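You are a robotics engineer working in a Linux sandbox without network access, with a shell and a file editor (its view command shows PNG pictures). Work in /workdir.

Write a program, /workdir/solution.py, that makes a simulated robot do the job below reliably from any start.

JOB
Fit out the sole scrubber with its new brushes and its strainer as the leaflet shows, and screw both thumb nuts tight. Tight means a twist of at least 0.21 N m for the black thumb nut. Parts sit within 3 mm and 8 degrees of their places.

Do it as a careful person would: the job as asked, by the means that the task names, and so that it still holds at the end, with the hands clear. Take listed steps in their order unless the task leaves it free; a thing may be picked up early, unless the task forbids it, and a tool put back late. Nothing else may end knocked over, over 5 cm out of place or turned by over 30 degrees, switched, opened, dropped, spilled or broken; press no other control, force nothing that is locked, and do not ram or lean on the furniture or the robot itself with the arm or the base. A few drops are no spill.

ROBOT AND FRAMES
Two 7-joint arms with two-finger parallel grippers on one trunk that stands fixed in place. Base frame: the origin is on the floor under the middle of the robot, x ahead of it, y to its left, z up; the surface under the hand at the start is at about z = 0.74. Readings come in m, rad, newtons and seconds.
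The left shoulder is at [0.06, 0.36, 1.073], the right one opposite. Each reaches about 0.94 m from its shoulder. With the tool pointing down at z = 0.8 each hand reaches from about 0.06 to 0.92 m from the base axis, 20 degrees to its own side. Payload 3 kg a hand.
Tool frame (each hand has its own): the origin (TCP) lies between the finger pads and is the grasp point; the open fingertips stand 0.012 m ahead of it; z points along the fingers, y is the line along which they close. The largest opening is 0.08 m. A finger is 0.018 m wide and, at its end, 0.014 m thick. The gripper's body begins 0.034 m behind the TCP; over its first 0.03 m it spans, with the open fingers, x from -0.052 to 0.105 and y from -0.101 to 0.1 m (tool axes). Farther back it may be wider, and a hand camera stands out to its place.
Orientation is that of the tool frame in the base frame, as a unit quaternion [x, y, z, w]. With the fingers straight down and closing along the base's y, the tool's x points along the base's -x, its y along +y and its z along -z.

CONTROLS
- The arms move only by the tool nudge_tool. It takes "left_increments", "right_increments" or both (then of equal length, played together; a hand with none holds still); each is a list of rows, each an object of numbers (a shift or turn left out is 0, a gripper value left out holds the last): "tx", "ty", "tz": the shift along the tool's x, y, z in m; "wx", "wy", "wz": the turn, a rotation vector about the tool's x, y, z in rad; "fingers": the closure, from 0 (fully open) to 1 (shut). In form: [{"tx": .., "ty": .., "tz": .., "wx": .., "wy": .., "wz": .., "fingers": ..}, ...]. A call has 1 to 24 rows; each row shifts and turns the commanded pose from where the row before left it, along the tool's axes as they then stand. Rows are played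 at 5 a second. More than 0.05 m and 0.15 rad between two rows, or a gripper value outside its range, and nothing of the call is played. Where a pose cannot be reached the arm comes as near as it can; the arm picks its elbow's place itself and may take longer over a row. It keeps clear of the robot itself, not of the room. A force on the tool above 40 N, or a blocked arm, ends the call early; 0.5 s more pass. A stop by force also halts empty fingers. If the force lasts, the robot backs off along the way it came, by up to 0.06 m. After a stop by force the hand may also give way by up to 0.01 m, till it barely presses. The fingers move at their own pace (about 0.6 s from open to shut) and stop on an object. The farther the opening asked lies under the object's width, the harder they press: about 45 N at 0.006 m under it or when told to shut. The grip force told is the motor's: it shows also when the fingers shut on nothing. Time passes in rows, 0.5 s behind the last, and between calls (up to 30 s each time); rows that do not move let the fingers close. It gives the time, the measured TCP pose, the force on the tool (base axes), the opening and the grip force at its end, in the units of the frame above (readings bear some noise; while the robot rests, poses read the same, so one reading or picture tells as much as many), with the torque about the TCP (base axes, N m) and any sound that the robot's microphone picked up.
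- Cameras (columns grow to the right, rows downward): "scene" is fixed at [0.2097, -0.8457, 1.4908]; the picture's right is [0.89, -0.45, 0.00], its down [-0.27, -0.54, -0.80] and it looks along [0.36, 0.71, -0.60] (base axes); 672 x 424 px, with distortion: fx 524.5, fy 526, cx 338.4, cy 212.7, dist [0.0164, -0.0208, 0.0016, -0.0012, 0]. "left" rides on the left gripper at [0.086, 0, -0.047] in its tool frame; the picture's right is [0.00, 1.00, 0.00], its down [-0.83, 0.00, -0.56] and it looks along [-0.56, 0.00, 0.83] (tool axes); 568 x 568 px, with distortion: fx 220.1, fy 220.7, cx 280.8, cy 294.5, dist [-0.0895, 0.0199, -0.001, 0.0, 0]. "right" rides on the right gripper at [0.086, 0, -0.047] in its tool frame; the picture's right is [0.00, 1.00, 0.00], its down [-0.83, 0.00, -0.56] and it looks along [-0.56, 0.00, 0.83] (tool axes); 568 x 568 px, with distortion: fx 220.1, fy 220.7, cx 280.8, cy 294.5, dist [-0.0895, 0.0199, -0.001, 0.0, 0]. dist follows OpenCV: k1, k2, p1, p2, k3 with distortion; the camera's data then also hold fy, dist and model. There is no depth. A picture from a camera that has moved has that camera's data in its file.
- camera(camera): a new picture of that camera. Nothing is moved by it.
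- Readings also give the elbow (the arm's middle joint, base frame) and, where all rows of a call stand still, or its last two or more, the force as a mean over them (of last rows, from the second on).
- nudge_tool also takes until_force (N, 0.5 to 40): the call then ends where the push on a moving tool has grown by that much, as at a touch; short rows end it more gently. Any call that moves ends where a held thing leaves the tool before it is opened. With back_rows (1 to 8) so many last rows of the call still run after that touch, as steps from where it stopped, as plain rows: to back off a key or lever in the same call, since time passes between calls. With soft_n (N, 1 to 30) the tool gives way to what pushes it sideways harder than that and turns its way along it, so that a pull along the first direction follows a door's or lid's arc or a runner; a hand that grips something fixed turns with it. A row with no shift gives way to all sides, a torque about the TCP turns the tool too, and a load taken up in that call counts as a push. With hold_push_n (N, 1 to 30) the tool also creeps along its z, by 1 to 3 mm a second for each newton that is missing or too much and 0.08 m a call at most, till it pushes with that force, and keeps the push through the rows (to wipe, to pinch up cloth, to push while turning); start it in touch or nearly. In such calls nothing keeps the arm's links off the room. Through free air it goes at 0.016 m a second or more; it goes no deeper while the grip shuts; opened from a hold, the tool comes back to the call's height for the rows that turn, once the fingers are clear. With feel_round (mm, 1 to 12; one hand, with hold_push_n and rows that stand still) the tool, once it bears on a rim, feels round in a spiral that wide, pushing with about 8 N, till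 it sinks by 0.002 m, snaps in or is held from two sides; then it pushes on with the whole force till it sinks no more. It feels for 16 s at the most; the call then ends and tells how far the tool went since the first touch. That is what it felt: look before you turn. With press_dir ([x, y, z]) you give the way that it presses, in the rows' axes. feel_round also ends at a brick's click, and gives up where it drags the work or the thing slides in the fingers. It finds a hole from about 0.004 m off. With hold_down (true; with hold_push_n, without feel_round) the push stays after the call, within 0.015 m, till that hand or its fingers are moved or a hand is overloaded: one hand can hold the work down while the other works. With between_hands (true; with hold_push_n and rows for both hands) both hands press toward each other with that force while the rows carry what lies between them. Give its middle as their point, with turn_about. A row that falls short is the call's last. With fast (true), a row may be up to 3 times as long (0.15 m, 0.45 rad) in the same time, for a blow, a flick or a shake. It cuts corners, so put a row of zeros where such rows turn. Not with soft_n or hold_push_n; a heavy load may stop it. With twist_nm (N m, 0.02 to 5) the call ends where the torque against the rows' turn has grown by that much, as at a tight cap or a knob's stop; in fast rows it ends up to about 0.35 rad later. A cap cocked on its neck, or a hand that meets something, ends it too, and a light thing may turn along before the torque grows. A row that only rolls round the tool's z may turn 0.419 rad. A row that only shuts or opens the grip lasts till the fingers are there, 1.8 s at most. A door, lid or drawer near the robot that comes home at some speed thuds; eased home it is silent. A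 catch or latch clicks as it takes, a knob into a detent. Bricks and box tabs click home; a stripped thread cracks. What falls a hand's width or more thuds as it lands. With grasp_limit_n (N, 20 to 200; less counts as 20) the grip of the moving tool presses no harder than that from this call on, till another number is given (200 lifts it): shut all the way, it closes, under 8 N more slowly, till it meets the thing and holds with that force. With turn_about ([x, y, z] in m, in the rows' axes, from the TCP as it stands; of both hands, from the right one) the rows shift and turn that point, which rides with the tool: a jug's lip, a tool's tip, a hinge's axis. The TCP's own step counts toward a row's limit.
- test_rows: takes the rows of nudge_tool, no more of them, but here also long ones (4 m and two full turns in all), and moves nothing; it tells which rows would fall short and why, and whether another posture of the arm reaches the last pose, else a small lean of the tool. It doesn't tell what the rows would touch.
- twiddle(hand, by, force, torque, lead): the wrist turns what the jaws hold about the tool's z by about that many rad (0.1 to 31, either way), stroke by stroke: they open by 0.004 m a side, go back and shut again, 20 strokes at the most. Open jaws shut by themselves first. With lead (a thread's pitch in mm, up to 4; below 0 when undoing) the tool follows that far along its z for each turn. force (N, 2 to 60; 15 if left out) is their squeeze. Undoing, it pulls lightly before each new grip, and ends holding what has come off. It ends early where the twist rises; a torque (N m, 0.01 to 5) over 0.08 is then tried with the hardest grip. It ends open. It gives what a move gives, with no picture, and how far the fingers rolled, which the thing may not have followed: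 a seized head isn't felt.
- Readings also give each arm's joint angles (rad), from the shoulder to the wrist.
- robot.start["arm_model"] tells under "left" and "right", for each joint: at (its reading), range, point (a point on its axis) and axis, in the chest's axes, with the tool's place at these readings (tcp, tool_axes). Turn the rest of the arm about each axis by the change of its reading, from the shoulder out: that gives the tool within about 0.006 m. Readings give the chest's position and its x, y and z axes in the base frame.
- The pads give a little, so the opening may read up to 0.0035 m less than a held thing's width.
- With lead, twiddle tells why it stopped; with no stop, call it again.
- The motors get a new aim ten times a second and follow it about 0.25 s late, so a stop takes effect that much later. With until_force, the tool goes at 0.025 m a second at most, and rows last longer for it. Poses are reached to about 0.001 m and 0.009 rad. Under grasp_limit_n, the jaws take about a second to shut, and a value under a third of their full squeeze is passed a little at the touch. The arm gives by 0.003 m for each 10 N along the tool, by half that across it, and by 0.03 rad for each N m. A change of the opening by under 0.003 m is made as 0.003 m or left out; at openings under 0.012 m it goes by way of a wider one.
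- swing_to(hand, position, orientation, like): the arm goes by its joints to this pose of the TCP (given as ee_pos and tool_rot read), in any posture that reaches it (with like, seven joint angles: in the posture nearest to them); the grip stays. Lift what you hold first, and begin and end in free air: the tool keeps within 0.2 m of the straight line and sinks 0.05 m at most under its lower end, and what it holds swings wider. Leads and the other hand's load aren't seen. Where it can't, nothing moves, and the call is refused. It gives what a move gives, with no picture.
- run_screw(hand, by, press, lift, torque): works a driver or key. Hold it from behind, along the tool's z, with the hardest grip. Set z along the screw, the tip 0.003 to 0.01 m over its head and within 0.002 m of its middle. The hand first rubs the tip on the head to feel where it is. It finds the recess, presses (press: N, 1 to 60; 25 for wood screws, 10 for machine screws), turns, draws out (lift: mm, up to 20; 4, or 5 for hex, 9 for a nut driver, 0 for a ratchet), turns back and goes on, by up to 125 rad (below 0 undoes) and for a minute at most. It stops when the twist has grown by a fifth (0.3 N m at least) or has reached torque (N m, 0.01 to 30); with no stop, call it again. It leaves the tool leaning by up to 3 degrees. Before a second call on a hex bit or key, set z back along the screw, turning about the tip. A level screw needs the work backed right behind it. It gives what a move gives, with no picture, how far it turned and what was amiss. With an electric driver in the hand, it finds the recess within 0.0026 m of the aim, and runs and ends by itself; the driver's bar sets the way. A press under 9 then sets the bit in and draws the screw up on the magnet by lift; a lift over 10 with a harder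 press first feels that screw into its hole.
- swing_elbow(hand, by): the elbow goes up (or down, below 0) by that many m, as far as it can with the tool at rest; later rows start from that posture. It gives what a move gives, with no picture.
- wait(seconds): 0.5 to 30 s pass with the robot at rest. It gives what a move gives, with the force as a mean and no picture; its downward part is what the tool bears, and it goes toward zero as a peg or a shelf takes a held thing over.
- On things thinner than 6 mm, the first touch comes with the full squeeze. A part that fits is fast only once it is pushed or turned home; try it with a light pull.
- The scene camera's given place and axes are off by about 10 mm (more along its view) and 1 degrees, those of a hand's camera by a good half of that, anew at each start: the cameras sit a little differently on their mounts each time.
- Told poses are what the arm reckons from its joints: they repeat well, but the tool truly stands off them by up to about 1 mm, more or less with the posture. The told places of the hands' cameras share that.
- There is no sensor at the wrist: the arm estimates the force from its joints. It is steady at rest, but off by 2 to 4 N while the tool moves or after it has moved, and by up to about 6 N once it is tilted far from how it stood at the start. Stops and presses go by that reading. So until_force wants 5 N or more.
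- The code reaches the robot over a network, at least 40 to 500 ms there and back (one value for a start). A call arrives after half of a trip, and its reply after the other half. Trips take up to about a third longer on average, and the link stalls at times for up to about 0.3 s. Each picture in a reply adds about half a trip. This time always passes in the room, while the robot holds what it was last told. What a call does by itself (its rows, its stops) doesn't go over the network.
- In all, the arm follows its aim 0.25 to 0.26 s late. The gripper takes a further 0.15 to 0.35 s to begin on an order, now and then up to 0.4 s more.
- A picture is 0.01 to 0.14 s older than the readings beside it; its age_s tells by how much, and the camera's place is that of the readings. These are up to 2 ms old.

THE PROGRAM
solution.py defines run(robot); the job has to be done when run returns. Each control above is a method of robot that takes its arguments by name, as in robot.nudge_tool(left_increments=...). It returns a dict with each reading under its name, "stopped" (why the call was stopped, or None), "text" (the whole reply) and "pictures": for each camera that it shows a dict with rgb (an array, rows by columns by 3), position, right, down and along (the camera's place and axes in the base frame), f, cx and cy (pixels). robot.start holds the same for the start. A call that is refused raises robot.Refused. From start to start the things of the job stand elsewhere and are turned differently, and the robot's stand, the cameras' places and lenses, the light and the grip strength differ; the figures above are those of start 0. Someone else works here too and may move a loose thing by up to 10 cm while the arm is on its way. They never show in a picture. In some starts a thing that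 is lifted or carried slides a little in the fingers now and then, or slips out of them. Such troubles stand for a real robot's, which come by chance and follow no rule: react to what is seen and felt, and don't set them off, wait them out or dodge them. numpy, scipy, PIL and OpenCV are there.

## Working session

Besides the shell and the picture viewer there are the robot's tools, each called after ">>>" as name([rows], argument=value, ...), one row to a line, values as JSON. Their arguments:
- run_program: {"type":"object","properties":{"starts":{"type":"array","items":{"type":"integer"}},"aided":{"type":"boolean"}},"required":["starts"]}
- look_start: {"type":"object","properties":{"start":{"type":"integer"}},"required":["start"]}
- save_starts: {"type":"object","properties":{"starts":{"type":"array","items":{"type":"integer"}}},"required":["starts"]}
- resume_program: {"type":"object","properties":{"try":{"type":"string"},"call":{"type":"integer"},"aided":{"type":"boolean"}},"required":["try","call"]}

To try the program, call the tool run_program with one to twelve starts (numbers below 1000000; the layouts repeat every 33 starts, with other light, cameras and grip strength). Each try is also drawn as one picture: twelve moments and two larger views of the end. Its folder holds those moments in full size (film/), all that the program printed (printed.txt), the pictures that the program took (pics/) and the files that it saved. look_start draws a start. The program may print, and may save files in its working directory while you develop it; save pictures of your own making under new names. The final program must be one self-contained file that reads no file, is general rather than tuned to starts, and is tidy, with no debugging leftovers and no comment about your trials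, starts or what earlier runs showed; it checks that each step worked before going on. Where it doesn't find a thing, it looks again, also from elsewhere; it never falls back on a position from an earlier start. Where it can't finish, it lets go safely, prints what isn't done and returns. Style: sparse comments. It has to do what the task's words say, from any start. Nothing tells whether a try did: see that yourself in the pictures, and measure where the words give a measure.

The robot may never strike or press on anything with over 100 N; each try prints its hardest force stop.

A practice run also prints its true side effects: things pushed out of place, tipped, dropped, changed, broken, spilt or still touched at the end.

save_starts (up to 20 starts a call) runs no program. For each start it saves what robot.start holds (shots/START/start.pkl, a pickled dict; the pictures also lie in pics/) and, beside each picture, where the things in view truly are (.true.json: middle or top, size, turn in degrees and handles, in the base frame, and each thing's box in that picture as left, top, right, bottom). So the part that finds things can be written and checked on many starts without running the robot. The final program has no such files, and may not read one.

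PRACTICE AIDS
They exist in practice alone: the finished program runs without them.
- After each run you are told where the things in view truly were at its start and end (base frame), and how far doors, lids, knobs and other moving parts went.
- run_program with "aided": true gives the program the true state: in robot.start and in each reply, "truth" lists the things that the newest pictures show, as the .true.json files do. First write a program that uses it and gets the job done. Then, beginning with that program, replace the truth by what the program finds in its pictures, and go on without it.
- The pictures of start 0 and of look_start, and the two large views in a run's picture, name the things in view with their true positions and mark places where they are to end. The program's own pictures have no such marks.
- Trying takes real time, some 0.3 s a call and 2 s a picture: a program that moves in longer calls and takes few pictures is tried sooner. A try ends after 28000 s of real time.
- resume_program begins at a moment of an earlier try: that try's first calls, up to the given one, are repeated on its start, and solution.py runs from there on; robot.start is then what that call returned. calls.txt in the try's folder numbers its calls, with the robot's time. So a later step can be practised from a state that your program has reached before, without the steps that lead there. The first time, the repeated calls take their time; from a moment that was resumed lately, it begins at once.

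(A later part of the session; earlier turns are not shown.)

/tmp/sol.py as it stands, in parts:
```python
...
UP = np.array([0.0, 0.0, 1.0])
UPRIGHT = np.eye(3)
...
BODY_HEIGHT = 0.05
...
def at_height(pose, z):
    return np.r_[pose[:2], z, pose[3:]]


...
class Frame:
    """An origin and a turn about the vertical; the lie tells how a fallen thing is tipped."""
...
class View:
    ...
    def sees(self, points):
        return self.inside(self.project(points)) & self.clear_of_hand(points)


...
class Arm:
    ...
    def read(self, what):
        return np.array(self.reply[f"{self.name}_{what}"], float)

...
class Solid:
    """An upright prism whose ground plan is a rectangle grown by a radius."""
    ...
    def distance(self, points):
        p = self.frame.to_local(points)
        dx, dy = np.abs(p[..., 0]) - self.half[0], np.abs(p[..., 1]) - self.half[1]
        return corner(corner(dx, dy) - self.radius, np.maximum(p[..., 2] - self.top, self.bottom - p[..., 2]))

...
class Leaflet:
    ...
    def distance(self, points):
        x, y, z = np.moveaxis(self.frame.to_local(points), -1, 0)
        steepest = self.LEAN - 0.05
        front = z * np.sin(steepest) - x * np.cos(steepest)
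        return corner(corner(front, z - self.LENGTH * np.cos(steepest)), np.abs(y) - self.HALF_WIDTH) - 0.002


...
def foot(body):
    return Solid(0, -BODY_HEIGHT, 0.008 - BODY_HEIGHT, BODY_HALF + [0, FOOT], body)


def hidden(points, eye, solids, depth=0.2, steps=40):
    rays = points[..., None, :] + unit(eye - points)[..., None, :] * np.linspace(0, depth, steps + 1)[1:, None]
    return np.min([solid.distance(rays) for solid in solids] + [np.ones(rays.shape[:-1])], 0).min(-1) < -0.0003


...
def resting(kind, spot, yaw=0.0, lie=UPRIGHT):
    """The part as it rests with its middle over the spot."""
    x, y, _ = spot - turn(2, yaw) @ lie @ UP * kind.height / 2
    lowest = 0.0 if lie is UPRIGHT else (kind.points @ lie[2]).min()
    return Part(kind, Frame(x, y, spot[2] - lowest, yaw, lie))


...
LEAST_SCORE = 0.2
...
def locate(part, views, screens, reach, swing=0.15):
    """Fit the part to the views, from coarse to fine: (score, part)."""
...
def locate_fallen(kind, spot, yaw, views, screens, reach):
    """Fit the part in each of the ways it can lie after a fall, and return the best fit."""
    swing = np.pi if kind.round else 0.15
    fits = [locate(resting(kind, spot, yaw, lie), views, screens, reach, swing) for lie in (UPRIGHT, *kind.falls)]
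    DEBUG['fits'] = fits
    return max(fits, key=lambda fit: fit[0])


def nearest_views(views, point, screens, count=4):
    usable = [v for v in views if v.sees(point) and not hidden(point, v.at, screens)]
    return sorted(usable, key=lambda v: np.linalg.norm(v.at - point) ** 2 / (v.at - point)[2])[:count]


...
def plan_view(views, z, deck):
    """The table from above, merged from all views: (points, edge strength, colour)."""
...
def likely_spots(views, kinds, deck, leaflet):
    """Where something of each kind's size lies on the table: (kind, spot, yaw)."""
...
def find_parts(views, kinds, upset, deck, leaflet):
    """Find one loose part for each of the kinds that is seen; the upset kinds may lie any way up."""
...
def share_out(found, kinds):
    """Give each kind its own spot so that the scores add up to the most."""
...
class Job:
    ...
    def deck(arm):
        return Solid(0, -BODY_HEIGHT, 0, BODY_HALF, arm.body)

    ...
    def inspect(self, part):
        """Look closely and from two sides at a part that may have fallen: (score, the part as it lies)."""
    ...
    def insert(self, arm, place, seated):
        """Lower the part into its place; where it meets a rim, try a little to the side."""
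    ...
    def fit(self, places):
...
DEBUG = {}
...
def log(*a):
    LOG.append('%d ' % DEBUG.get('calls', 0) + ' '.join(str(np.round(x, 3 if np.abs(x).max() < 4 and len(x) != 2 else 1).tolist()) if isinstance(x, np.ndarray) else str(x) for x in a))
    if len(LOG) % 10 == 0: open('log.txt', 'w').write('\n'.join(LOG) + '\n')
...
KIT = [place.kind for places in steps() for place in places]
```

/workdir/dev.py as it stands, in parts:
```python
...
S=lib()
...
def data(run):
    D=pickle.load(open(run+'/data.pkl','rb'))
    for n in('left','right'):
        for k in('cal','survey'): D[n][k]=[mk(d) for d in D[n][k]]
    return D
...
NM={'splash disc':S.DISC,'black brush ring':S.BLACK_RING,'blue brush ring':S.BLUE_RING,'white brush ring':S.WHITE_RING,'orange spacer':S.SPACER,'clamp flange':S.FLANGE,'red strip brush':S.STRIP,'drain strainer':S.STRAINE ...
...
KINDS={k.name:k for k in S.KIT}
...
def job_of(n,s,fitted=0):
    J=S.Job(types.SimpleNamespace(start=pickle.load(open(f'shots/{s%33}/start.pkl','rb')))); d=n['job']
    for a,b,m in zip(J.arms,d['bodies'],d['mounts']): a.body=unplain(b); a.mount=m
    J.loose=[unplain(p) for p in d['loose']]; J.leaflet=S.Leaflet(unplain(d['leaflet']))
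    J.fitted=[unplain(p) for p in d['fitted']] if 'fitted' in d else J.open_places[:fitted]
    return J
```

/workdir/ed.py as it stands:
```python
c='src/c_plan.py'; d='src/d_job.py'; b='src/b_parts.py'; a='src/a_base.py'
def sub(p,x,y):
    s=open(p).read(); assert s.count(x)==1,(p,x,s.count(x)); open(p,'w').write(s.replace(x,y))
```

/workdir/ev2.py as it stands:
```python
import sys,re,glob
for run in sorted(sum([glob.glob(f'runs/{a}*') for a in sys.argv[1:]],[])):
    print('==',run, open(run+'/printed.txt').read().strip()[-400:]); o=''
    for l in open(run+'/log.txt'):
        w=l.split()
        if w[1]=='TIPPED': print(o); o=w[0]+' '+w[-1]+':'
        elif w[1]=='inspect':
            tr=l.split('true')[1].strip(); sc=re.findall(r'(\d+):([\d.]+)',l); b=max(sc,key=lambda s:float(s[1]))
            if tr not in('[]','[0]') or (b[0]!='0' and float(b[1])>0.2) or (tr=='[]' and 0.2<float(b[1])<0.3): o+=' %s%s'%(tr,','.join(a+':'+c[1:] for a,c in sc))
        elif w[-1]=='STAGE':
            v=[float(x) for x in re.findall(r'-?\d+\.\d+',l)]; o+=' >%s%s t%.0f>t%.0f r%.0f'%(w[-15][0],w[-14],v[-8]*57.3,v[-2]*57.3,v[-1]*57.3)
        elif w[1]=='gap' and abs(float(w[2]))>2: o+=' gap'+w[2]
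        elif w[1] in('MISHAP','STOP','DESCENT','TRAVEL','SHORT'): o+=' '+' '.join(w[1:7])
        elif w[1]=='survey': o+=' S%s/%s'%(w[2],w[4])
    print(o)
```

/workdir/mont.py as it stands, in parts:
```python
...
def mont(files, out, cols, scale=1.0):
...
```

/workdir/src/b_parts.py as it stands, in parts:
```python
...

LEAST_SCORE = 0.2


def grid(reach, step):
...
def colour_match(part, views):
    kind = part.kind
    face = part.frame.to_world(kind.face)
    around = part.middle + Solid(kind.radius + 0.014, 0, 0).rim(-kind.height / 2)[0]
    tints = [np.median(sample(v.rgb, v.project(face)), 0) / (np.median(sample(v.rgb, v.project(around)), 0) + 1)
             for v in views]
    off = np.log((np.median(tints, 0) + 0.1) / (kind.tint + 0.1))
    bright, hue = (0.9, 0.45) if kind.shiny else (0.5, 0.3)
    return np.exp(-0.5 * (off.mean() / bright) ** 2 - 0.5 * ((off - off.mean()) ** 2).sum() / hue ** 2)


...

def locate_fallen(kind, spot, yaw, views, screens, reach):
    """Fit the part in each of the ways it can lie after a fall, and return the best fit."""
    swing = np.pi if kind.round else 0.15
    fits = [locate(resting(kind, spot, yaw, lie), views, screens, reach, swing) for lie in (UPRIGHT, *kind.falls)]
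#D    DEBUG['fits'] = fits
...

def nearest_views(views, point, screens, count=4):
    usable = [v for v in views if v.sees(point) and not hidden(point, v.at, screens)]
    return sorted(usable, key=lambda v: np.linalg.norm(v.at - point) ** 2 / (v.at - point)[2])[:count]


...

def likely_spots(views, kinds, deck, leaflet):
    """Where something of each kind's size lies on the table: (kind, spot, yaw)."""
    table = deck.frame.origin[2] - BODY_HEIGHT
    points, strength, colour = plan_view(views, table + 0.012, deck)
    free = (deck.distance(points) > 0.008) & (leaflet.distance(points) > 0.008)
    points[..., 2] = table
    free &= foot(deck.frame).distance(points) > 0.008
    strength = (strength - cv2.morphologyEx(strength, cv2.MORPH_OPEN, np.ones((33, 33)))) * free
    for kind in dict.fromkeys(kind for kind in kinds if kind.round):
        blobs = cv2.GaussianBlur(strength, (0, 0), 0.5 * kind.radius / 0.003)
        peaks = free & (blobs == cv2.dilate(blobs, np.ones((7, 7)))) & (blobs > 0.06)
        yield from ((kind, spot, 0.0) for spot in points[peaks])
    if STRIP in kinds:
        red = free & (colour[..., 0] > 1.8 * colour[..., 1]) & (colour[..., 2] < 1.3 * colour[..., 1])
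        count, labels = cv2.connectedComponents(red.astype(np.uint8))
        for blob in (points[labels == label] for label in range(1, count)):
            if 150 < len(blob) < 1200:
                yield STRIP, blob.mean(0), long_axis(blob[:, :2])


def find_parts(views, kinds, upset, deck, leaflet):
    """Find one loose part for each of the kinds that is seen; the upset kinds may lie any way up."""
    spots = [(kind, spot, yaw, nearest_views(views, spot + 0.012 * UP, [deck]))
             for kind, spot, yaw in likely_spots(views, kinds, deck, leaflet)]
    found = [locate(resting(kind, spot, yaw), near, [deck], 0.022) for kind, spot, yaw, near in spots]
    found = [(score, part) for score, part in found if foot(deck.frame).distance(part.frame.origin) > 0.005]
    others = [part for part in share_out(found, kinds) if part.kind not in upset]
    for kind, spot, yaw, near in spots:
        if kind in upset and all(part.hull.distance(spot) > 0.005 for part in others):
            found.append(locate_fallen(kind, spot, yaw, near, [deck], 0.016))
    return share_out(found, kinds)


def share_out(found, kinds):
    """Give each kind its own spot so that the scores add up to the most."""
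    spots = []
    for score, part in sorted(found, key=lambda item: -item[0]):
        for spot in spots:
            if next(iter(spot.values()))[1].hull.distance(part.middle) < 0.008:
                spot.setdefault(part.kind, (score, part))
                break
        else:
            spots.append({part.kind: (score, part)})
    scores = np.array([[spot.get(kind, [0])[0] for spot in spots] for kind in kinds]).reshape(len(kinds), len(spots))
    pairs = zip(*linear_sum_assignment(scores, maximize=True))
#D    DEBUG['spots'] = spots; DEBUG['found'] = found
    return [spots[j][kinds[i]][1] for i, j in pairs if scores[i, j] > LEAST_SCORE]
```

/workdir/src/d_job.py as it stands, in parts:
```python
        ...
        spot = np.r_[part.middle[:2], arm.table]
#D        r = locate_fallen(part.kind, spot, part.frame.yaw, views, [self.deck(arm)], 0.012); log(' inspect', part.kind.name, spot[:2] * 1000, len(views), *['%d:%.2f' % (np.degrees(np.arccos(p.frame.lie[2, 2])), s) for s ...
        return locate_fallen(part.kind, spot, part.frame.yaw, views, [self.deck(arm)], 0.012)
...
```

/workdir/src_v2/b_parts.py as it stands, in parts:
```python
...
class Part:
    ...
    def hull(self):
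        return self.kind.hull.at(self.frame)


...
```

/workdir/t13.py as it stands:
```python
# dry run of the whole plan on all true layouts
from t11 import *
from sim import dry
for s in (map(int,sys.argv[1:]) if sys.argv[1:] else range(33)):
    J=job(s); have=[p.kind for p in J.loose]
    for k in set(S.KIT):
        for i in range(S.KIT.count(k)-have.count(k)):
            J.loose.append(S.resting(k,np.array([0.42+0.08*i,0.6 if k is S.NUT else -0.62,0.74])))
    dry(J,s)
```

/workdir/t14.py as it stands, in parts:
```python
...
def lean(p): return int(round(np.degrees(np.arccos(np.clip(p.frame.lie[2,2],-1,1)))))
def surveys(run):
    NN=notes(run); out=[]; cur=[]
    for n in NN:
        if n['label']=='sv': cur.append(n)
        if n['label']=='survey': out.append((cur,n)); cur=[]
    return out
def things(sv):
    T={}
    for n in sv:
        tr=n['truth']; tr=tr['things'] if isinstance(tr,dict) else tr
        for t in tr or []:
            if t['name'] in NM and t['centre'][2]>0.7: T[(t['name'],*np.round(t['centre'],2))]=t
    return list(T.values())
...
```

```bash
cd /workdir && cat > /tmp/p.py <<'EOF'
from ed import *
sub(b,'''def likely_spots(views, kinds, deck, leaflet):
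    """Where something of each kind's size lies on the table: (kind, spot, yaw)."""
    table = deck.frame.origin[2] - BODY_HEIGHT
    points, strength, colour = plan_view(views, table + 0.012, deck)
    free = (deck.distance(points) > 0.008) & (leaflet.distance(points) > 0.008)
    points[..., 2] = table
    free &= foot(deck.frame).distance(points) > 0.008
    strength = (strength - cv2.morphologyEx(strength, cv2.MORPH_OPEN, np.ones((33, 33)))) * free
''','''def likely_spots(views, kinds, deck, known):
    """Where something of each kind's size lies on the table, apart from the known things: (kind, spot, yaw)."""
    points, strength, colour = plan_view(views, deck.frame.origin[2] - BODY_HEIGHT + 0.012, deck)
    points = points - 0.012 * UP
    free = np.min([thing.distance(points) for thing in (foot(deck.frame), *known)], 0) > 0.008
    strength = (strength - cv2.morphologyEx(strength, cv2.MORPH_OPEN, np.ones((33, 33)))) * free
''')
sub(b,'''    spots = [(kind, spot, yaw, nearest_views(views, spot + 0.012 * UP, [deck]))
             for kind, spot, yaw in likely_spots(views, kinds, deck, leaflet)]
    found = [locate(resting(kind, spot, yaw), near, [deck], 0.022) for kind, spot, yaw, near in spots]
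    found = [(score, part) for score, part in found if foot(deck.frame).distance(part.frame.origin) > 0.005]
    others = [part for part in share_out(found, kinds) if part.kind not in upset]
    for kind, spot, yaw, near in spots:
        if kind in upset and all(part.hull.distance(spot) > 0.005 for part in others):
            found.append(locate_fallen(kind, spot, yaw, near, [deck], 0.016))
    return share_out(found, kinds)
''','''    found = [locate(resting(kind, spot, yaw), nearest_views(views, spot, deck), [deck], 0.022)
             for kind, spot, yaw in likely_spots(views, kinds, deck, [leaflet])]
    found = [(score, part) for score, part in found if foot(deck.frame).distance(part.frame.origin) > 0.005]
    others = [part for part in share_out(found, kinds) if part.kind not in upset]
    if not upset:
        return others
    found = [locate_fallen(kind, spot, yaw, nearest_views(views, spot, deck), [deck])
             for kind, spot, yaw in likely_spots(views, upset, deck, [leaflet, *(part.hull for part in others)])]
    return others + share_out(found, SPARES * upset)
''')
sub(b,'''def nearest_views(views, point, screens, count=4):
    usable = [v for v in views if v.sees(point) and not hidden(point, v.at, screens)]
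''','''def nearest_views(views, spot, deck, count=4):
    point = spot + 0.012 * UP
    usable = [v for v in views if v.sees(point) and not hidden(point, v.at, [deck])]
''')
sub(b,'''def locate_fallen(kind, spot, yaw, views, screens, reach):''','''def locate_fallen(kind, spot, yaw, views, screens):''')
sub(b,'''views, screens, reach, swing) for lie in (UPRIGHT''','''views, screens, 0.016, swing) for lie in (UPRIGHT''')
sub(b,'''LEAST_SCORE = 0.2
''','''LEAST_SCORE = 0.2
SPARES = 5
''')
open(d,'w').write(open(d).read().replace('[self.deck(arm)], 0.012)','[self.deck(arm)])')) if False else None
s=open(d).read().replace('[self.deck(arm)], 0.012)','[self.deck(arm)])'); open(d,'w').write(s)
EOF
python /tmp/p.py; grep -n "upset" src/*.py; python ev2.py 019
```

```text
src/b_parts.py:279:def find_parts(views, kinds, upset, deck, leaflet):
src/b_parts.py:280:    """Find one loose part for each of the kinds that is seen; the upset kinds may lie any way up."""
src/b_parts.py:284:    others = [part for part in share_out(found, kinds) if part.kind not in upset]
src/b_parts.py:285:    if not upset:
src/b_parts.py:288:             for kind, spot, yaw in likely_spots(views, upset, deck, [leaflet, *(part.hull for part in others)])]
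src/b_parts.py:289:    return others + share_out(found, SPARES * upset)
src/d_job.py:48:        self.leaflet, self.loose, self.fitted, self.upset = None, [], [], set()
src/d_job.py:159:        upset = [kind for kind in self.upset if kind in kinds]
src/d_job.py:160:        self.loose = find_parts(views, kinds + 3 * upset, upset, self.deck(arm), self.leaflet)
src/d_job.py:161:        for kind in upset:
src/d_job.py:427:                self.upset.add(kind)
== runs/019_start0 
 S19/19
90 flange: [90]0:.15,89:.37,180:.15 SHORT [0.275, -0.235, 0.922, 0.172, 0.002, TRAVEL the arm fell short [0.275, SHORT [0.275, -0.236, 0.923, -1.223, -0.006, TRAVEL the arm fell short [0.275, SHORT [0.267, 0.248, 0.96, -0.174, 0.004, TRAVEL the arm fell short [0.267, SHORT [0.266, 0.249, 0.962, 1.218, 0.002, TRAVEL the arm fell short [0.266, S19/19 >l8.0 t48>t-25 r0 SHORT [0.282, -0.376, 0.983, -0.002, -0.0, TRAVEL the arm fell short [0.293, SHORT [0.283, -0.368, 0.983, -0.856, -0.004, TRAVEL the arm fell short [0.282, S19/19
280 strainer: S19/19
338 brush: S19/19
404 disc: S18/19
461 spacer: [90]0:.30,89:.36 S18/19 >r1.8 t-20>t60 r0 [180]0:.63,89:.17 S18/19
624 nut: []0:.37,89:.23,180:.48 S17/19 >r64.4 t60>t-45 r0 DESCENT [0.5, -0.3, 6.8, -3.2, -4.8, MISHAP something is in the hand's []0:.35,89:.24,180:.47 S18/19 >r64.4 t60>t-45 r0 DESCENT [-0.4, 0.2, 6.8, -0.6, -0.5, MISHAP something is in the hand's []0:.38,89:.24,180:.48 S18/19 >r64.4 t60>t-45 r0 DESCENT [0.4, 0.3, 6.8, 4.3, -0.5, MISHAP something is in the hand's []0:.38,89:.23,180:.48 S18/19 >r64.4 t60>t-45 r0 DESCENT [0.7, -0.1, 6.9, 0.7, -2.1, MISHAP something is in the hand's
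880 ring: [180]0:.43,89:.31 SHORT [0.284, -0.491, 0.869, 1.228, 0.006, SHORT [0.283, -0.328, 0.985, -0.006, -0.006, TRAVEL the arm fell short [0.28, SHORT [0.278, -0.33, 0.986, 0.468, 0.002, TRAVEL the arm fell short [0.278, S18/19
== runs/019_start15 
 S19/19
91 ring: S19/19 gap-30.7 MISHAP the fingers did not close S19/19
219 brush: [180]0:.26,97:.18,97:.21,180:.36 S19/19 >l49.1 t60>t-50 r0 SHORT [0.398, 0.42, 0.98, 0.114, -0.525, SHORT [0.428, 0.24, 0.986, -0.003, -0.334, S19/19
359 flange: S19/19
431 spacer: S18/19
502 disc: S17/19
== runs/019_start29 
 S19/19
90 ring: [180]0:.44,89:.07 S19/19
154 spacer: [90]0:.29,89:.41 S19/19 >r2.7 t-12>t60 r0 [90]0:.28,89:.48 S19/19 >r1.9 t-20>t60 r0 S19/19
394 disc: S19/19
459 flange: S18/19
524 nut: S17/19
583 strainer: []0:.22,89:.33,115:.22,180:.19 S18/19 >l6.8 t-12>t60 r0 [0]0:.23,89:.14,115:.24,180:.20 S17/19
730 brush: [94]0:.20,97:.28,97:.41,180:.19 S18/19 MISHAP the hands cannot get at [94]0:.20,97:.30,97:.36,180:.17 S18/19
== runs/019_start4 
 S19/19
91 spacer: [90]0:.27,89:.36 S19/19 >r1.9 t-20>t60 r0 [180]0:.58,89:.21 S19/19
251 ring: S19/19
325 flange: S18/19
388 nut: []0:.29,89:.37,180:.18 S18/19 >r2.3 t-12>t65 r0 []0:.29,89:.45,180:.19 S18/19 >r3.6 t-23>t60 r0 S18/19
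591 disc: [180]0:.27,180:.56 S18/19 >r59.9 t58>t-50 r0 gap-3.9 MISHAP the fingers did not close [180]0:.27,180:.59 S18/19 >r58.7 t60>t-50 r0 DESCENT [1.438, 0.1, 3.603, 0.751, -3.037, MISHAP something is in the hand's [180]0:.28,180:.57 S18/19 >r58.7 t60>t-50 r0 DESCENT [0.0, 0.6, 3.5, -3.0, -7.2, MISHAP something is in the hand's [180]0:.28,180:.57 S18/19 >r58.7 t60>t-50 r0 DESCENT [-0.262, 0.1, 3.603, 0.751, -3.037, MISHAP something is in the hand's
845 brush: [94]0:.26,97:.26,97:.42,180:.23 S18/19 MISHAP the hands cannot get at [94]0:.27,97:.24,97:.43,180:.23 S18/19
```

```bash
cd /workdir && cat > /tmp/p.py <<'EOF'
from ed import *
sub(d,'''        self.loose = find_parts(views, kinds + 3 * upset, upset, self.deck(arm), self.leaflet)
        for kind in upset:
            fits = sorted((self.inspect(part) for part in self.loose if part.kind is kind), key=lambda fit: -fit[0])
            self.loose = [part for part in self.loose if part.kind is not kind]
            self.loose += [part for score, part in fits[:kinds.count(kind)] if score > LEAST_SCORE]
''','''        self.loose = find_parts(views, kinds, upset, self.deck(arm), self.leaflet)
        fits = [self.inspect(part) for part in self.loose if part.kind in upset]
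        self.loose = ([part for part in self.loose if part.kind not in upset]
                      + share_out(fits, [kind for kind in kinds if kind in upset]))
''')
sub(b,'''    return others + share_out(found, SPARES * upset)''','''    return others + share_out(found, 5 * upset, 0.6 * LEAST_SCORE)''')
sub(b,'SPARES = 5\n','')
sub(b,'def share_out(found, kinds):','def share_out(found, kinds, least=LEAST_SCORE):')
sub(b,'if scores[i, j] > LEAST_SCORE]','if scores[i, j] > least]')
sub(b,'''    """Find one loose part for each of the kinds that is seen; the upset kinds may lie any way up."""''','''    """One upright part for each of the kinds, as far as seen; for the upset kinds, candidates in any lie."""''')
sub(b,'''(0.9, 0.45) if kind.shiny else''','''(0.9, 0.45) if kind.shiny or part.on_side else''')
EOF
python /tmp/p.py
cat > t16.py <<'EOF'
# candidates of the tipped kind against the truth, in each survey after a tipping
from t14 import *
import re
for run in sys.argv[1:]:
    L=[(int(l.split()[0]),l.split(None,2)[2].strip()) for l in open(f'runs/{run}/log.txt') if ' TIPPED' in l]; seen=set()
    for sv,n in surveys(run)[1:]:
        prev=[k for c,k in L if c<=n['call']]
        if not prev: continue
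        k=KINDS[prev[-1]]
        if k in seen: continue
        seen.add(k)
        J=job_of(n,int(run.split('start')[1])); T=[t for t in things(sv) if NM[t['name']] is k]; V=[m.v for m in sv]; t0=time.time()
        found=S.find_parts(V,S.KIT,[k],J.deck(J.arms[1]),J.leaflet); o=[]
        sc={id(p):s for s,p in S.DEBUG['found']}
        for p in found:
            if p.kind is k:
                t=[t for t in T if np.linalg.norm((p.middle-t['centre'])[:2])<0.015]
                o.append('%.2f@%d(%.2f,%.2f)%s'%(sc[id(p)],lean(p),*p.middle[:2],'=t%d'%t[0].get('tilt',0) if t else ''))
        miss=[(t['centre'],t.get('tilt')) for t in T if not any(p.kind is k and np.linalg.norm((p.middle-t['centre'])[:2])<0.015 for p in found)]
        print(run,k.name,'others',sum(p.kind is not k for p in found),'/',19-S.KIT.count(k),' '.join(o),'MISSED %s'%miss if miss else '','%.0fs'%(time.time()-t0),flush=True)
        for m in sv: m.pop('_v',None)
EOF
(timeout 570 python t16.py 019_start0 019_start4 > /tmp/o1 2>&1 &  timeout 570 python t16.py 019_start15 019_start29 > /tmp/o2 2>&1; wait; cat /tmp/o1 /tmp/o2)
```

```text
019_start0 clamp flange others 17 / 17 0.51@0(0.69,-0.33)=t0 0.32@90(1.02,0.66) 0.27@90(0.57,0.56)=t90 0.26@0(0.45,0.44) 0.27@90(0.78,-0.07)  39s
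019_start0 strainer others 18 / 18 0.36@0(0.49,0.33) 0.35@115(0.92,-0.67) 0.34@115(1.00,-0.67) 0.31@115(0.97,-0.67) 0.30@180(0.55,0.54)  59s
019_start0 red strip brush others 17 / 17 0.56@0(0.49,0.41)=t0 0.50@0(0.79,-0.12)=t0 0.20@97(1.00,-0.67)  8s
019_start0 splash disc others 17 / 17 0.20@0(0.54,-0.36) 0.22@0(0.52,-0.22) 0.24@180(0.50,-0.40)=t180 0.49@0(0.47,0.19)=t0 0.16@180(0.40,-0.32)  8s
019_start0 spacer others 14 / 15 0.22@90(0.37,-0.67) 0.50@0(0.45,0.44)=t0 0.37@90(0.43,-0.43)=t90 0.54@0(0.54,-0.37)=t0 0.55@0(0.57,0.18)=t0  29s
019_start0 thumb nut others 16 / 17 0.54@0(0.70,0.22) 0.46@180(0.59,-0.48) 0.37@90(1.03,-0.66) 0.31@90(0.95,-0.66) 0.27@90(0.92,-0.66)  29s
019_start0 white ring others 16 / 17 0.50@0(0.47,-0.34)=t180 0.41@0(0.54,0.32)=t0 0.28@90(0.27,-0.33) 0.25@90(0.28,-0.49) 0.25@90(1.01,0.66)  29s
019_start4 spacer others 15 / 15 0.58@0(0.75,-0.30)=t0 0.57@0(0.69,0.31)=t0 0.56@0(0.62,0.32)=t0 0.41@90(0.41,-0.46)=t90 0.19@90(0.30,-0.62)  25s
019_start4 white ring others 17 / 17 0.18@90(0.35,-0.61) 0.51@0(0.33,-0.33)=t0 0.18@90(1.00,-0.20) 0.33@0(0.54,0.29)=t0 0.37@90(0.28,-0.61)  23s
019_start4 clamp flange others 17 / 17 0.27@90(0.28,-0.62) 0.54@0(0.74,-0.21)=t0 0.23@180(0.75,-0.30) 0.27@180(0.43,-0.45) 0.23@90(0.99,-0.61) MISSED [([0.417, 0.519, 0.759], 90)] 29s
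019_start4 thumb nut others 16 / 17 0.49@0(0.85,0.44) 0.15@90(0.80,0.00) 0.25@90(0.99,-0.64) 0.34@90(0.44,-0.34) 0.20@0(0.48,0.52)  29s
019_start4 splash disc others 16 / 17 0.53@0(0.61,0.39)=t0 0.19@180(0.62,-0.32)=t180 0.19@0(0.69,0.31) 0.17@180(0.84,0.44) 0.27@0(0.43,-0.45)  7s
019_start4 red strip brush others 16 / 17 0.59@0(0.76,0.29)=t0 0.51@97(0.39,0.37)=t94 0.12@97(0.96,-0.62) 0.12@97(0.84,-0.62)  8s
019_start15 black ring others 17 / 17 0.49@0(0.49,-0.48)=t0 0.41@0(0.48,0.20)=t0 0.12@90(0.28,-0.60)  26s
019_start15 red strip brush others 17 / 17 0.51@0(0.78,-0.07)=t0 0.32@180(0.38,0.39)=t180 0.14@97(0.77,-0.62)  8s
019_start15 clamp flange others 17 / 17 0.53@0(0.54,-0.39)=t0 0.49@0(0.71,0.35)=t0 0.22@180(0.82,0.19) 0.22@90(0.99,-0.61) 0.30@90(0.29,-0.60)  32s
019_start15 spacer others 15 / 15 0.59@0(0.76,0.05)=t0 0.62@0(0.51,0.11)=t0 0.49@0(0.75,0.13)=t0 0.30@90(0.33,-0.24)=t90 0.15@90(0.32,-0.62)  29s
019_start15 splash disc others 16 / 17 0.13@180(0.32,-0.23) 0.23@0(0.47,-0.38)=t180 0.50@0(0.62,0.25)=t0 0.18@0(0.73,-0.32) 0.13@180(0.28,-0.62)  7s
019_start29 blue ring others 17 / 17 0.51@0(0.42,-0.51)=t0 0.47@0(0.52,0.46)=t180  20s
019_start29 spacer others 15 / 15 0.59@0(0.75,-0.28)=t0 0.54@0(0.75,0.18)=t0 0.39@90(0.56,-0.49)=t90 0.51@0(0.78,0.42)=t0  22s
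019_start29 splash disc others 17 / 17 0.22@0(0.78,0.42) 0.24@0(0.57,-0.49) 0.57@0(0.52,-0.37)=t0 0.49@0(0.39,0.33)=t0 0.17@180(0.28,0.62)  6s
019_start29 clamp flange others 17 / 17 0.42@0(0.59,0.30)=t0 0.22@90(0.70,0.07) 0.50@0(0.61,-0.26)=t0 0.22@180(0.57,-0.49) 0.22@180(0.75,0.25)  22s
019_start29 thumb nut others 16 / 17 0.21@90(0.79,0.02) 0.46@0(0.40,-0.24) 0.15@90(0.59,0.30) 0.13@90(1.00,0.61) 0.15@90(0.94,0.61)  24s
019_start29 strainer others 17 / 18 0.25@90(0.50,0.35) 0.22@115(0.83,0.61) 0.25@0(0.40,-0.24) 0.26@115(1.01,0.61) 0.24@115(0.87,0.61)  43s
019_start29 red strip brush others 16 / 17 0.60@97(0.35,-0.33)=t94 0.55@0(0.68,-0.35)=t0  6s
```

```bash
cd /workdir && cat > /tmp/q.py <<'EOF'
import sys; sys.path.insert(0,'/workdir')
from t14 import *
ims=[]
for run,i in (('019_start4',6),('019_start0',3)):
    sv,n=surveys(run)[i]; J=job_of(n,int(run.split('start')[1])); V=[m.v for m in sv]; deck=J.deck(J.arms[1])
    P,st,col=S.plan_view(V,deck.frame.origin[2]-0.038,deck)
    a=st-cv2.morphologyEx(st,cv2.MORPH_OPEN,np.ones((33,33)))
    b=st-np.maximum(*[cv2.morphologyEx(st,cv2.MORPH_OPEN,np.ones(k)) for k in((1,41),(41,1))])
    ims+= [np.clip(col[::-1,::-1,::-1],0,255).astype(np.uint8)]+[cv2.cvtColor(np.clip(x[::-1,::-1]*500,0,255).astype(np.uint8),cv2.COLOR_GRAY2BGR) for x in(a,b)]
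mont(ims,'v/a.png',3)
EOF
python /tmp/q.py
```

```text
(no output)
```

View /workdir/v/a.png

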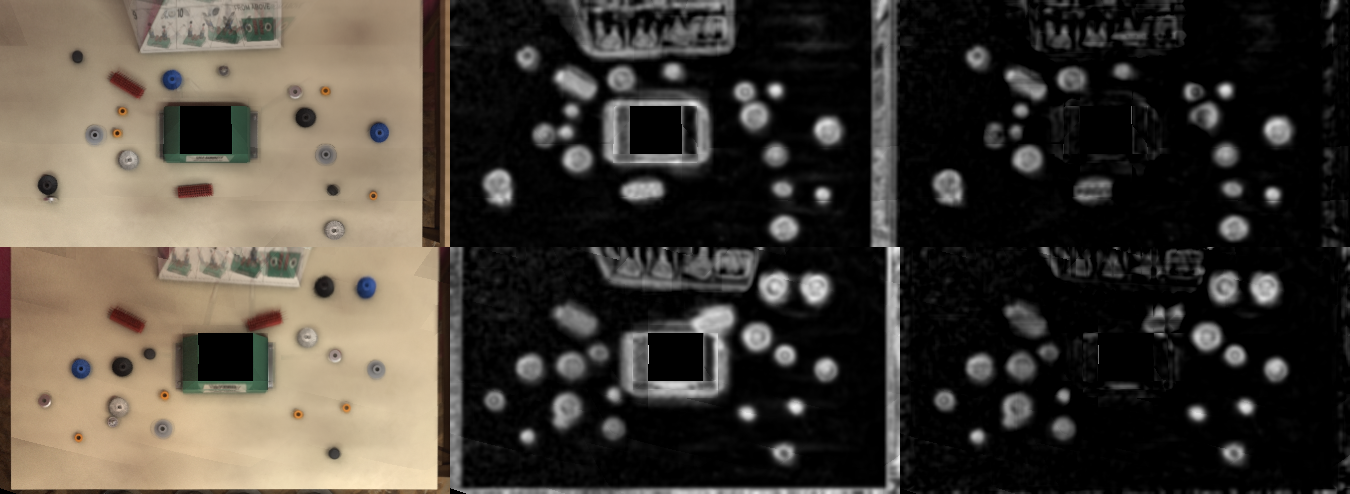

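```bash
cd /workdir && cat > /tmp/p.py <<'EOF'
from ed import *
sub(b,'''    strength = (strength - cv2.morphologyEx(strength, cv2.MORPH_OPEN, np.ones((33, 33)))) * free
''','''    ground = [cv2.morphologyEx(strength, cv2.MORPH_OPEN, np.ones(size)) for size in ((33, 33), (1, 81), (81, 1))]
    strength = (strength - np.max(ground, 0)) * free
''')
sub(b,'''    found = [locate(resting(kind, spot, yaw), nearest_views(views, spot, deck), [deck], 0.022)
             for kind, spot, yaw in likely_spots(views, kinds, deck, [leaflet])]
    found = [(score, part) for score, part in found if foot(deck.frame).distance(part.frame.origin) > 0.005]
    others = [part for part in share_out(found, kinds) if part.kind not in upset]
    if not upset:
        return others
    found = [locate_fallen(kind, spot, yaw, nearest_views(views, spot, deck), [deck])
             for kind, spot, yaw in likely_spots(views, upset, deck, [leaflet, *(part.hull for part in others)])]
    return others + share_out(found, 5 * upset, 0.6 * LEAST_SCORE)
''','''    known = [foot(deck.frame), leaflet]
    found = [locate(resting(kind, spot, yaw), nearest_views(views, spot, deck), [deck], 0.022)
             for kind, spot, yaw in likely_spots(views, kinds, deck, known)]
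    others = [part for part in share_out(apart(found, known), kinds) if part.kind not in upset]
    known += [part.hull for part in others]
    found = [locate_fallen(kind, spot, yaw, nearest_views(views, spot, deck), [deck])
             for kind, spot, yaw in likely_spots(views, upset, deck, known)]
    return others + share_out(apart(found, known), 6 * upset, 0.6 * LEAST_SCORE)


def apart(found, things):
    return [(score, part) for score, part in found
            if min(thing.distance(at_height(part.middle, part.lowest + 0.005)) for thing in things) > 0.005]
''')
sub(b,"for thing in (foot(deck.frame), *known)], 0)","for thing in known], 0)")
EOF
python /tmp/p.py
(timeout 570 python t16.py 019_start0 019_start4 > /tmp/o1 2>&1 &  timeout 570 python t16.py 019_start15 019_start29 > /tmp/o2 2>&1; wait; cat /tmp/o1 /tmp/o2)
```

```text
019_start0 clamp flange others 17 / 17 0.27@90(0.57,0.56)=t90 0.51@0(0.69,-0.33)=t0 0.25@90(0.27,-0.24) 0.26@90(0.78,-0.07) 0.23@90(0.27,-0.60) 0.24@90(0.97,0.66)  28s
019_start0 strainer others 18 / 18 0.36@0(0.49,0.33) 0.34@115(1.00,-0.67) 0.31@115(0.97,-0.67) 0.28@115(0.84,-0.66) 0.26@115(0.39,-0.66) 0.27@115(0.32,-0.67)  47s
019_start0 red strip brush others 17 / 17 0.56@0(0.49,0.41)=t0 0.50@0(0.79,-0.12)=t0 0.20@97(1.00,-0.67)  7s
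019_start0 splash disc others 17 / 17 0.49@0(0.47,0.19)=t0 0.24@180(0.50,-0.40)=t180 0.12@180(0.26,-0.39) 0.13@180(0.27,-0.23) 0.14@180(0.26,-0.62) 0.13@180(0.27,-0.47)  7s
019_start0 spacer others 14 / 15 0.55@0(0.57,0.18)=t0 0.50@0(0.45,0.44)=t0 0.37@90(0.43,-0.43)=t90 0.22@90(0.37,-0.67) 0.54@0(0.54,-0.37)=t0 0.21@90(0.95,-0.67)  23s
019_start0 thumb nut others 16 / 17 0.53@0(0.70,0.22) 0.46@180(0.59,-0.48) 0.30@90(0.95,-0.66) 0.27@90(0.92,-0.66) 0.20@90(0.28,-0.60) 0.37@90(1.03,-0.66)  27s
019_start0 white ring others 16 / 17 0.50@0(0.47,-0.34)=t180 0.29@0(0.54,0.32)=t0 0.23@90(0.27,-0.60) 0.25@90(0.28,-0.49) 0.18@90(0.94,-0.26) 0.17@90(0.36,-0.66)  21s
019_start4 spacer others 15 / 15 0.58@0(0.75,-0.30)=t0 0.57@0(0.69,0.31)=t0 0.41@90(0.41,-0.46)=t90 0.56@0(0.62,0.32)=t0 0.23@90(0.32,-0.61) 0.14@90(0.91,-0.61)  24s
019_start4 white ring others 17 / 17 0.44@0(0.54,0.29)=t0 0.15@90(1.02,-0.62) 0.51@0(0.33,-0.33)=t0 0.36@90(0.28,-0.61)  20s
019_start4 clamp flange others 17 / 17 0.54@0(0.74,-0.21)=t0 0.28@90(0.28,-0.61) 0.24@90(0.98,-0.61) 0.24@90(1.00,-0.68) 0.21@90(0.43,0.51)=t90 0.17@90(0.91,-0.61)  24s
019_start4 thumb nut others 16 / 17 0.25@90(0.99,-0.64) 0.15@90(1.02,-0.68) 0.49@0(0.85,0.44) 0.38@90(0.44,-0.34) 0.13@90(0.90,-0.61) 0.15@90(0.92,-0.61)  24s
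019_start4 splash disc others 16 / 17 0.53@0(0.61,0.39)=t0 0.21@180(1.04,-0.69) 0.19@180(0.62,-0.32)=t180 0.15@180(0.42,0.52) 0.13@180(0.26,-0.62)  6s
019_start4 red strip brush others 16 / 17 0.59@0(0.76,0.29)=t0 0.51@97(0.39,0.37)=t94 0.12@97(0.96,-0.62) 0.12@97(0.84,-0.62)  7s
019_start15 black ring others 17 / 17 0.12@90(0.28,-0.60) 0.49@0(0.49,-0.48)=t0 0.41@0(0.48,0.20)=t0  17s
019_start15 red strip brush others 17 / 17 0.51@0(0.78,-0.07)=t0 0.32@180(0.38,0.39)=t180 0.14@97(0.77,-0.62)  6s
019_start15 clamp flange others 17 / 17 0.53@0(0.54,-0.39)=t0 0.30@90(0.29,-0.60) 0.21@90(0.97,-0.61) 0.19@90(0.99,-0.63) 0.20@90(1.01,-0.68) 0.49@0(0.71,0.35)=t0  21s
019_start15 spacer others 15 / 15 0.59@0(0.76,0.05)=t0 0.49@0(0.75,0.13)=t0 0.62@0(0.51,0.11)=t0 0.30@90(0.33,-0.24)=t90  20s
019_start15 splash disc others 16 / 17 0.17@180(0.48,-0.36)=t180 0.50@0(0.62,0.25)=t0 0.13@180(0.32,-0.23)  6s
019_start29 blue ring others 17 / 17 0.51@0(0.42,-0.51)=t0 0.47@0(0.52,0.46)=t180  16s
019_start29 spacer others 15 / 15 0.59@0(0.75,-0.28)=t0 0.54@0(0.75,0.18)=t0 0.39@90(0.56,-0.49)=t90 0.51@0(0.78,0.42)=t0  20s
019_start29 splash disc others 17 / 17 0.57@0(0.52,-0.37)=t0 0.49@0(0.39,0.33)=t0  5s
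019_start29 clamp flange others 17 / 17 0.42@0(0.59,0.30)=t0 0.50@0(0.61,-0.26)=t0 0.17@90(0.36,0.65) 0.15@90(0.96,0.69) 0.13@90(0.37,0.03)  20s
019_start29 thumb nut others 17 / 17 0.46@0(0.40,-0.24)  20s
019_start29 strainer others 17 / 18 0.25@90(0.50,0.35) 0.23@115(0.99,0.61) 0.20@115(0.53,0.69) 0.21@115(0.38,0.61) 0.18@115(0.37,0.65) 0.19@115(0.47,0.61)  36s
019_start29 red strip brush others 16 / 17 0.60@97(0.35,-0.33)=t94 0.55@0(0.68,-0.35)=t0  6s
```

```bash
cd /workdir && cat > /tmp/p.py <<'EOF'
from ed import *
sub(b,'''    ground = [cv2.morphologyEx(strength, cv2.MORPH_OPEN, np.ones(size)) for size in ((33, 33), (1, 81), (81, 1))]
    strength = (strength - np.max(ground, 0)) * free
''','''    free &= table_top(strength)
    strength = (strength - cv2.morphologyEx(strength, cv2.MORPH_OPEN, np.ones((33, 33)))) * free
''')
sub(b,'''def likely_spots(''','''def table_top(strength):
    """The hull of the large plain areas, which leaves out the table's edges and the floor."""
    plain = strength < np.percentile(strength, 60) + 0.05
    _, labels, stats, _ = cv2.connectedComponentsWithStats(plain.astype(np.uint8))
    large = plain & (stats[labels, 4] > 0.1 * plain.size)
    hull = cv2.convexHull(np.argwhere(large if large.any() else plain)[:, ::-1])
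    return cv2.fillConvexPoly(np.zeros(plain.shape), hull, 1) > 0


def likely_spots(''')
EOF
python /tmp/p.py
cat > /tmp/q.py <<'EOF'
import sys; sys.path.insert(0,'/workdir')
from t14 import *
ims=[]
def add(V,deck):
    P,st,col=S.plan_view(V,deck.frame.origin[2]-0.038,deck); m=S.table_top(st)
    col=col.copy(); col[~m]*=[0.5,1.3,0.5]
    ims.append(np.clip(col[::-1,::-1,::-1],0,255).astype(np.uint8))
for run,i in (('019_start4',6),('019_start0',3)):
    sv,n=surveys(run)[i]; J=job_of(n,int(run.split('start')[1])); add([m.v for m in sv],J.deck(J.arms[1]))
for s in (3,10,12,15,20,26,27,29,31,0):
    D=data(f'runs/008_start{s}'); add([v for n in('left','right') for v in D[n]['survey']],S.Solid(0,-0.05,0,S.BODY_HALF,S.Frame(*D['right']['body'])))
mont(ims,'v/a.png',3)
EOF
python /tmp/q.py
```

```text
(no output)
```

View /workdir/v/a.png

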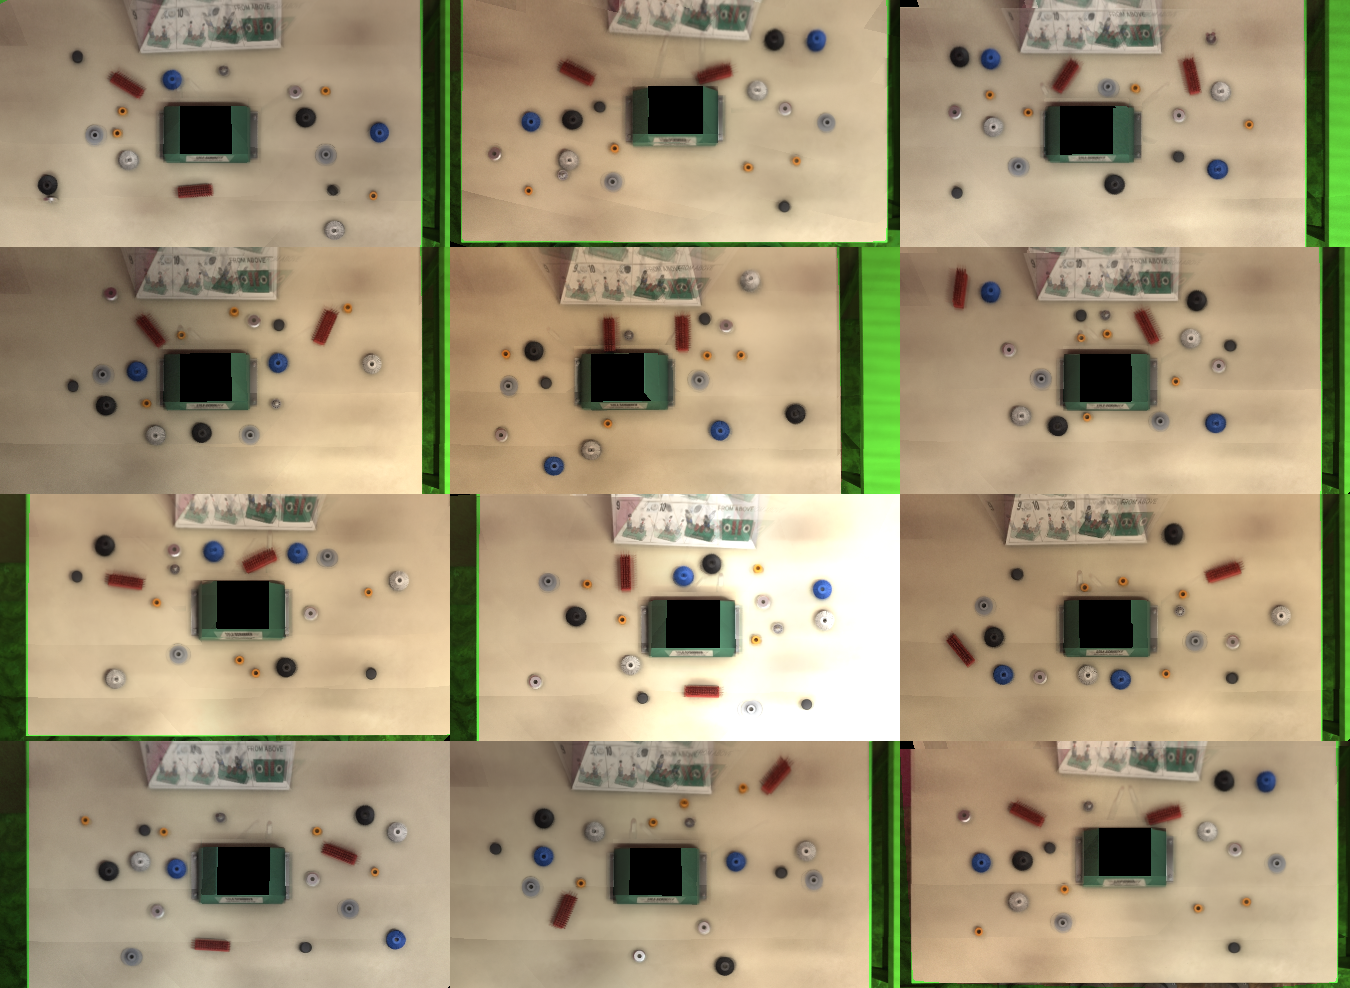

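```bash
cd /workdir && (timeout 570 python t16.py 019_start0 019_start4 > /tmp/o1 2>&1 &  timeout 570 python t16.py 019_start15 019_start29 > /tmp/o2 2>&1; wait; cat /tmp/o1 /tmp/o2)
```

```text
019_start0 clamp flange others 17 / 17 0.51@0(0.69,-0.33)=t0 0.27@90(0.57,0.56)=t90 0.27@90(0.78,-0.07) 0.14@90(0.90,-0.47) 0.15@90(0.94,-0.25) 0.12@90(0.90,-0.38)  28s
019_start0 strainer others 18 / 18 0.16@115(0.77,-0.12) 0.22@180(0.28,-0.49) 0.18@115(0.31,-0.56) 0.36@0(0.49,0.33) 0.22@115(1.00,-0.24) 0.16@90(0.28,-0.45)  44s
019_start0 red strip brush others 17 / 17 0.56@0(0.49,0.41)=t0 0.50@0(0.79,-0.12)=t0  7s
019_start0 splash disc others 17 / 17 0.49@0(0.47,0.19)=t0 0.24@180(0.50,-0.40)=t180  6s
019_start0 spacer others 14 / 15 0.50@0(0.45,0.44)=t0 0.37@90(0.43,-0.43)=t90 0.54@0(0.54,-0.37)=t0 0.55@0(0.57,0.18)=t0  28s
019_start0 thumb nut others 16 / 17 0.54@0(0.70,0.22) 0.14@90(0.98,0.62) 0.16@90(0.28,-0.51) 0.15@90(0.28,-0.59) 0.13@90(0.28,-0.47) 0.46@180(0.59,-0.48)  26s
019_start0 white ring others 16 / 17 0.41@0(0.54,0.32)=t0 0.14@90(0.78,-0.06) 0.50@0(0.47,-0.34)=t180 0.18@90(0.94,-0.26) 0.15@90(0.85,-0.10) 0.12@90(0.94,-0.46)  23s
019_start4 spacer others 15 / 15 0.58@0(0.75,-0.30)=t0 0.57@0(0.69,0.31)=t0 0.41@90(0.41,-0.46)=t90 0.56@0(0.62,0.32)=t0  23s
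019_start4 white ring others 17 / 17 0.33@0(0.54,0.29)=t0 0.51@0(0.33,-0.33)=t0 0.18@90(1.00,-0.20)  22s
019_start4 clamp flange others 17 / 17 0.54@0(0.74,-0.21)=t0 0.21@90(0.43,0.51)=t90 0.20@90(0.94,0.65) 0.12@90(1.04,0.29) 0.12@90(0.44,0.15)  27s
019_start4 thumb nut others 16 / 17 0.13@90(0.41,0.51) 0.49@0(0.85,0.44) 0.34@90(0.44,-0.34)  27s
019_start4 splash disc others 16 / 17 0.53@0(0.61,0.39)=t0 0.19@180(0.62,-0.32)=t180 0.15@180(0.42,0.52)  7s
019_start4 red strip brush others 16 / 17 0.59@0(0.76,0.29)=t0 0.51@97(0.39,0.37)=t94  7s
019_start15 black ring others 17 / 17 0.41@0(0.48,0.20)=t0 0.49@0(0.49,-0.48)=t0  21s
019_start15 red strip brush others 17 / 17 0.51@0(0.78,-0.07)=t0 0.32@180(0.38,0.39)=t180  6s
019_start15 clamp flange others 17 / 17 0.13@90(0.72,0.01) 0.53@0(0.54,-0.39)=t0 0.49@0(0.71,0.35)=t0 0.12@90(1.01,0.29)  27s
019_start15 spacer others 15 / 15 0.59@0(0.76,0.05)=t0 0.30@90(0.33,-0.24)=t90 0.49@0(0.75,0.13)=t0 0.62@0(0.51,0.11)=t0  23s
019_start15 splash disc others 16 / 17 0.50@0(0.62,0.25)=t0 0.23@0(0.47,-0.38)=t180 0.13@180(0.32,-0.23)  6s
019_start29 blue ring others 17 / 17 0.51@0(0.42,-0.51)=t0 0.47@0(0.52,0.46)=t180  21s
019_start29 spacer others 15 / 15 0.54@0(0.75,0.18)=t0 0.39@90(0.56,-0.49)=t90 0.51@0(0.78,0.42)=t0 0.59@0(0.75,-0.28)=t0  25s
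019_start29 splash disc others 17 / 17 0.57@0(0.52,-0.37)=t0 0.49@0(0.39,0.33)=t0  7s
019_start29 clamp flange others 17 / 17 0.42@0(0.59,0.30)=t0 0.14@90(1.02,-0.21) 0.50@0(0.61,-0.26)=t0 0.13@90(0.37,0.03) 0.12@90(1.01,0.27)  25s
019_start29 thumb nut others 17 / 17 0.46@0(0.40,-0.24)  22s
019_start29 strainer others 17 / 18 0.25@90(0.50,0.35) 0.20@115(1.04,0.26) 0.15@115(0.73,-0.08) 0.16@115(1.03,-0.21) 0.15@115(1.00,0.25) 0.14@90(0.73,0.01)  44s
019_start29 red strip brush others 16 / 17 0.60@97(0.35,-0.33)=t94 0.55@0(0.68,-0.35)=t0  6s
```

```bash
cd /workdir && (timeout 570 python t13.py 0 9 20 21 24 > /tmp/o1 2>&1 &  timeout 570 python t13.py 1 2 3 4 5 6 7 8 > /tmp/o2 2>&1; wait; cat /tmp/o1 /tmp/o2)
```

```text
0 t5/1 
9 t6/1 clamp flange r c15 y20 t-30 r0
20 t6/1 FAIL blue ring [array([0.847, 0.032])]; STAGE thumb nut l c0 y10 t0 r0
21 t4/0 STAGE red strip brush l c5 y-96 t5 r8
24 t4/1 STAGE red strip brush l c8 y-80 t-15 r8
1 t6/1 STAGE thumb nut l c0 y10 t0 r0
2 t4/1 STAGE red strip brush r c0 y53 t0 r0; STAGE thumb nut l c0 y10 t0 r0
3 t4/1 red strip brush l c19 y-33 t5 r0
4 t4/1 
5 t4/1 
6 t4/1 STAGE thumb nut l c0 y10 t0 r0
7 t4/1 
8 t4/1 
```

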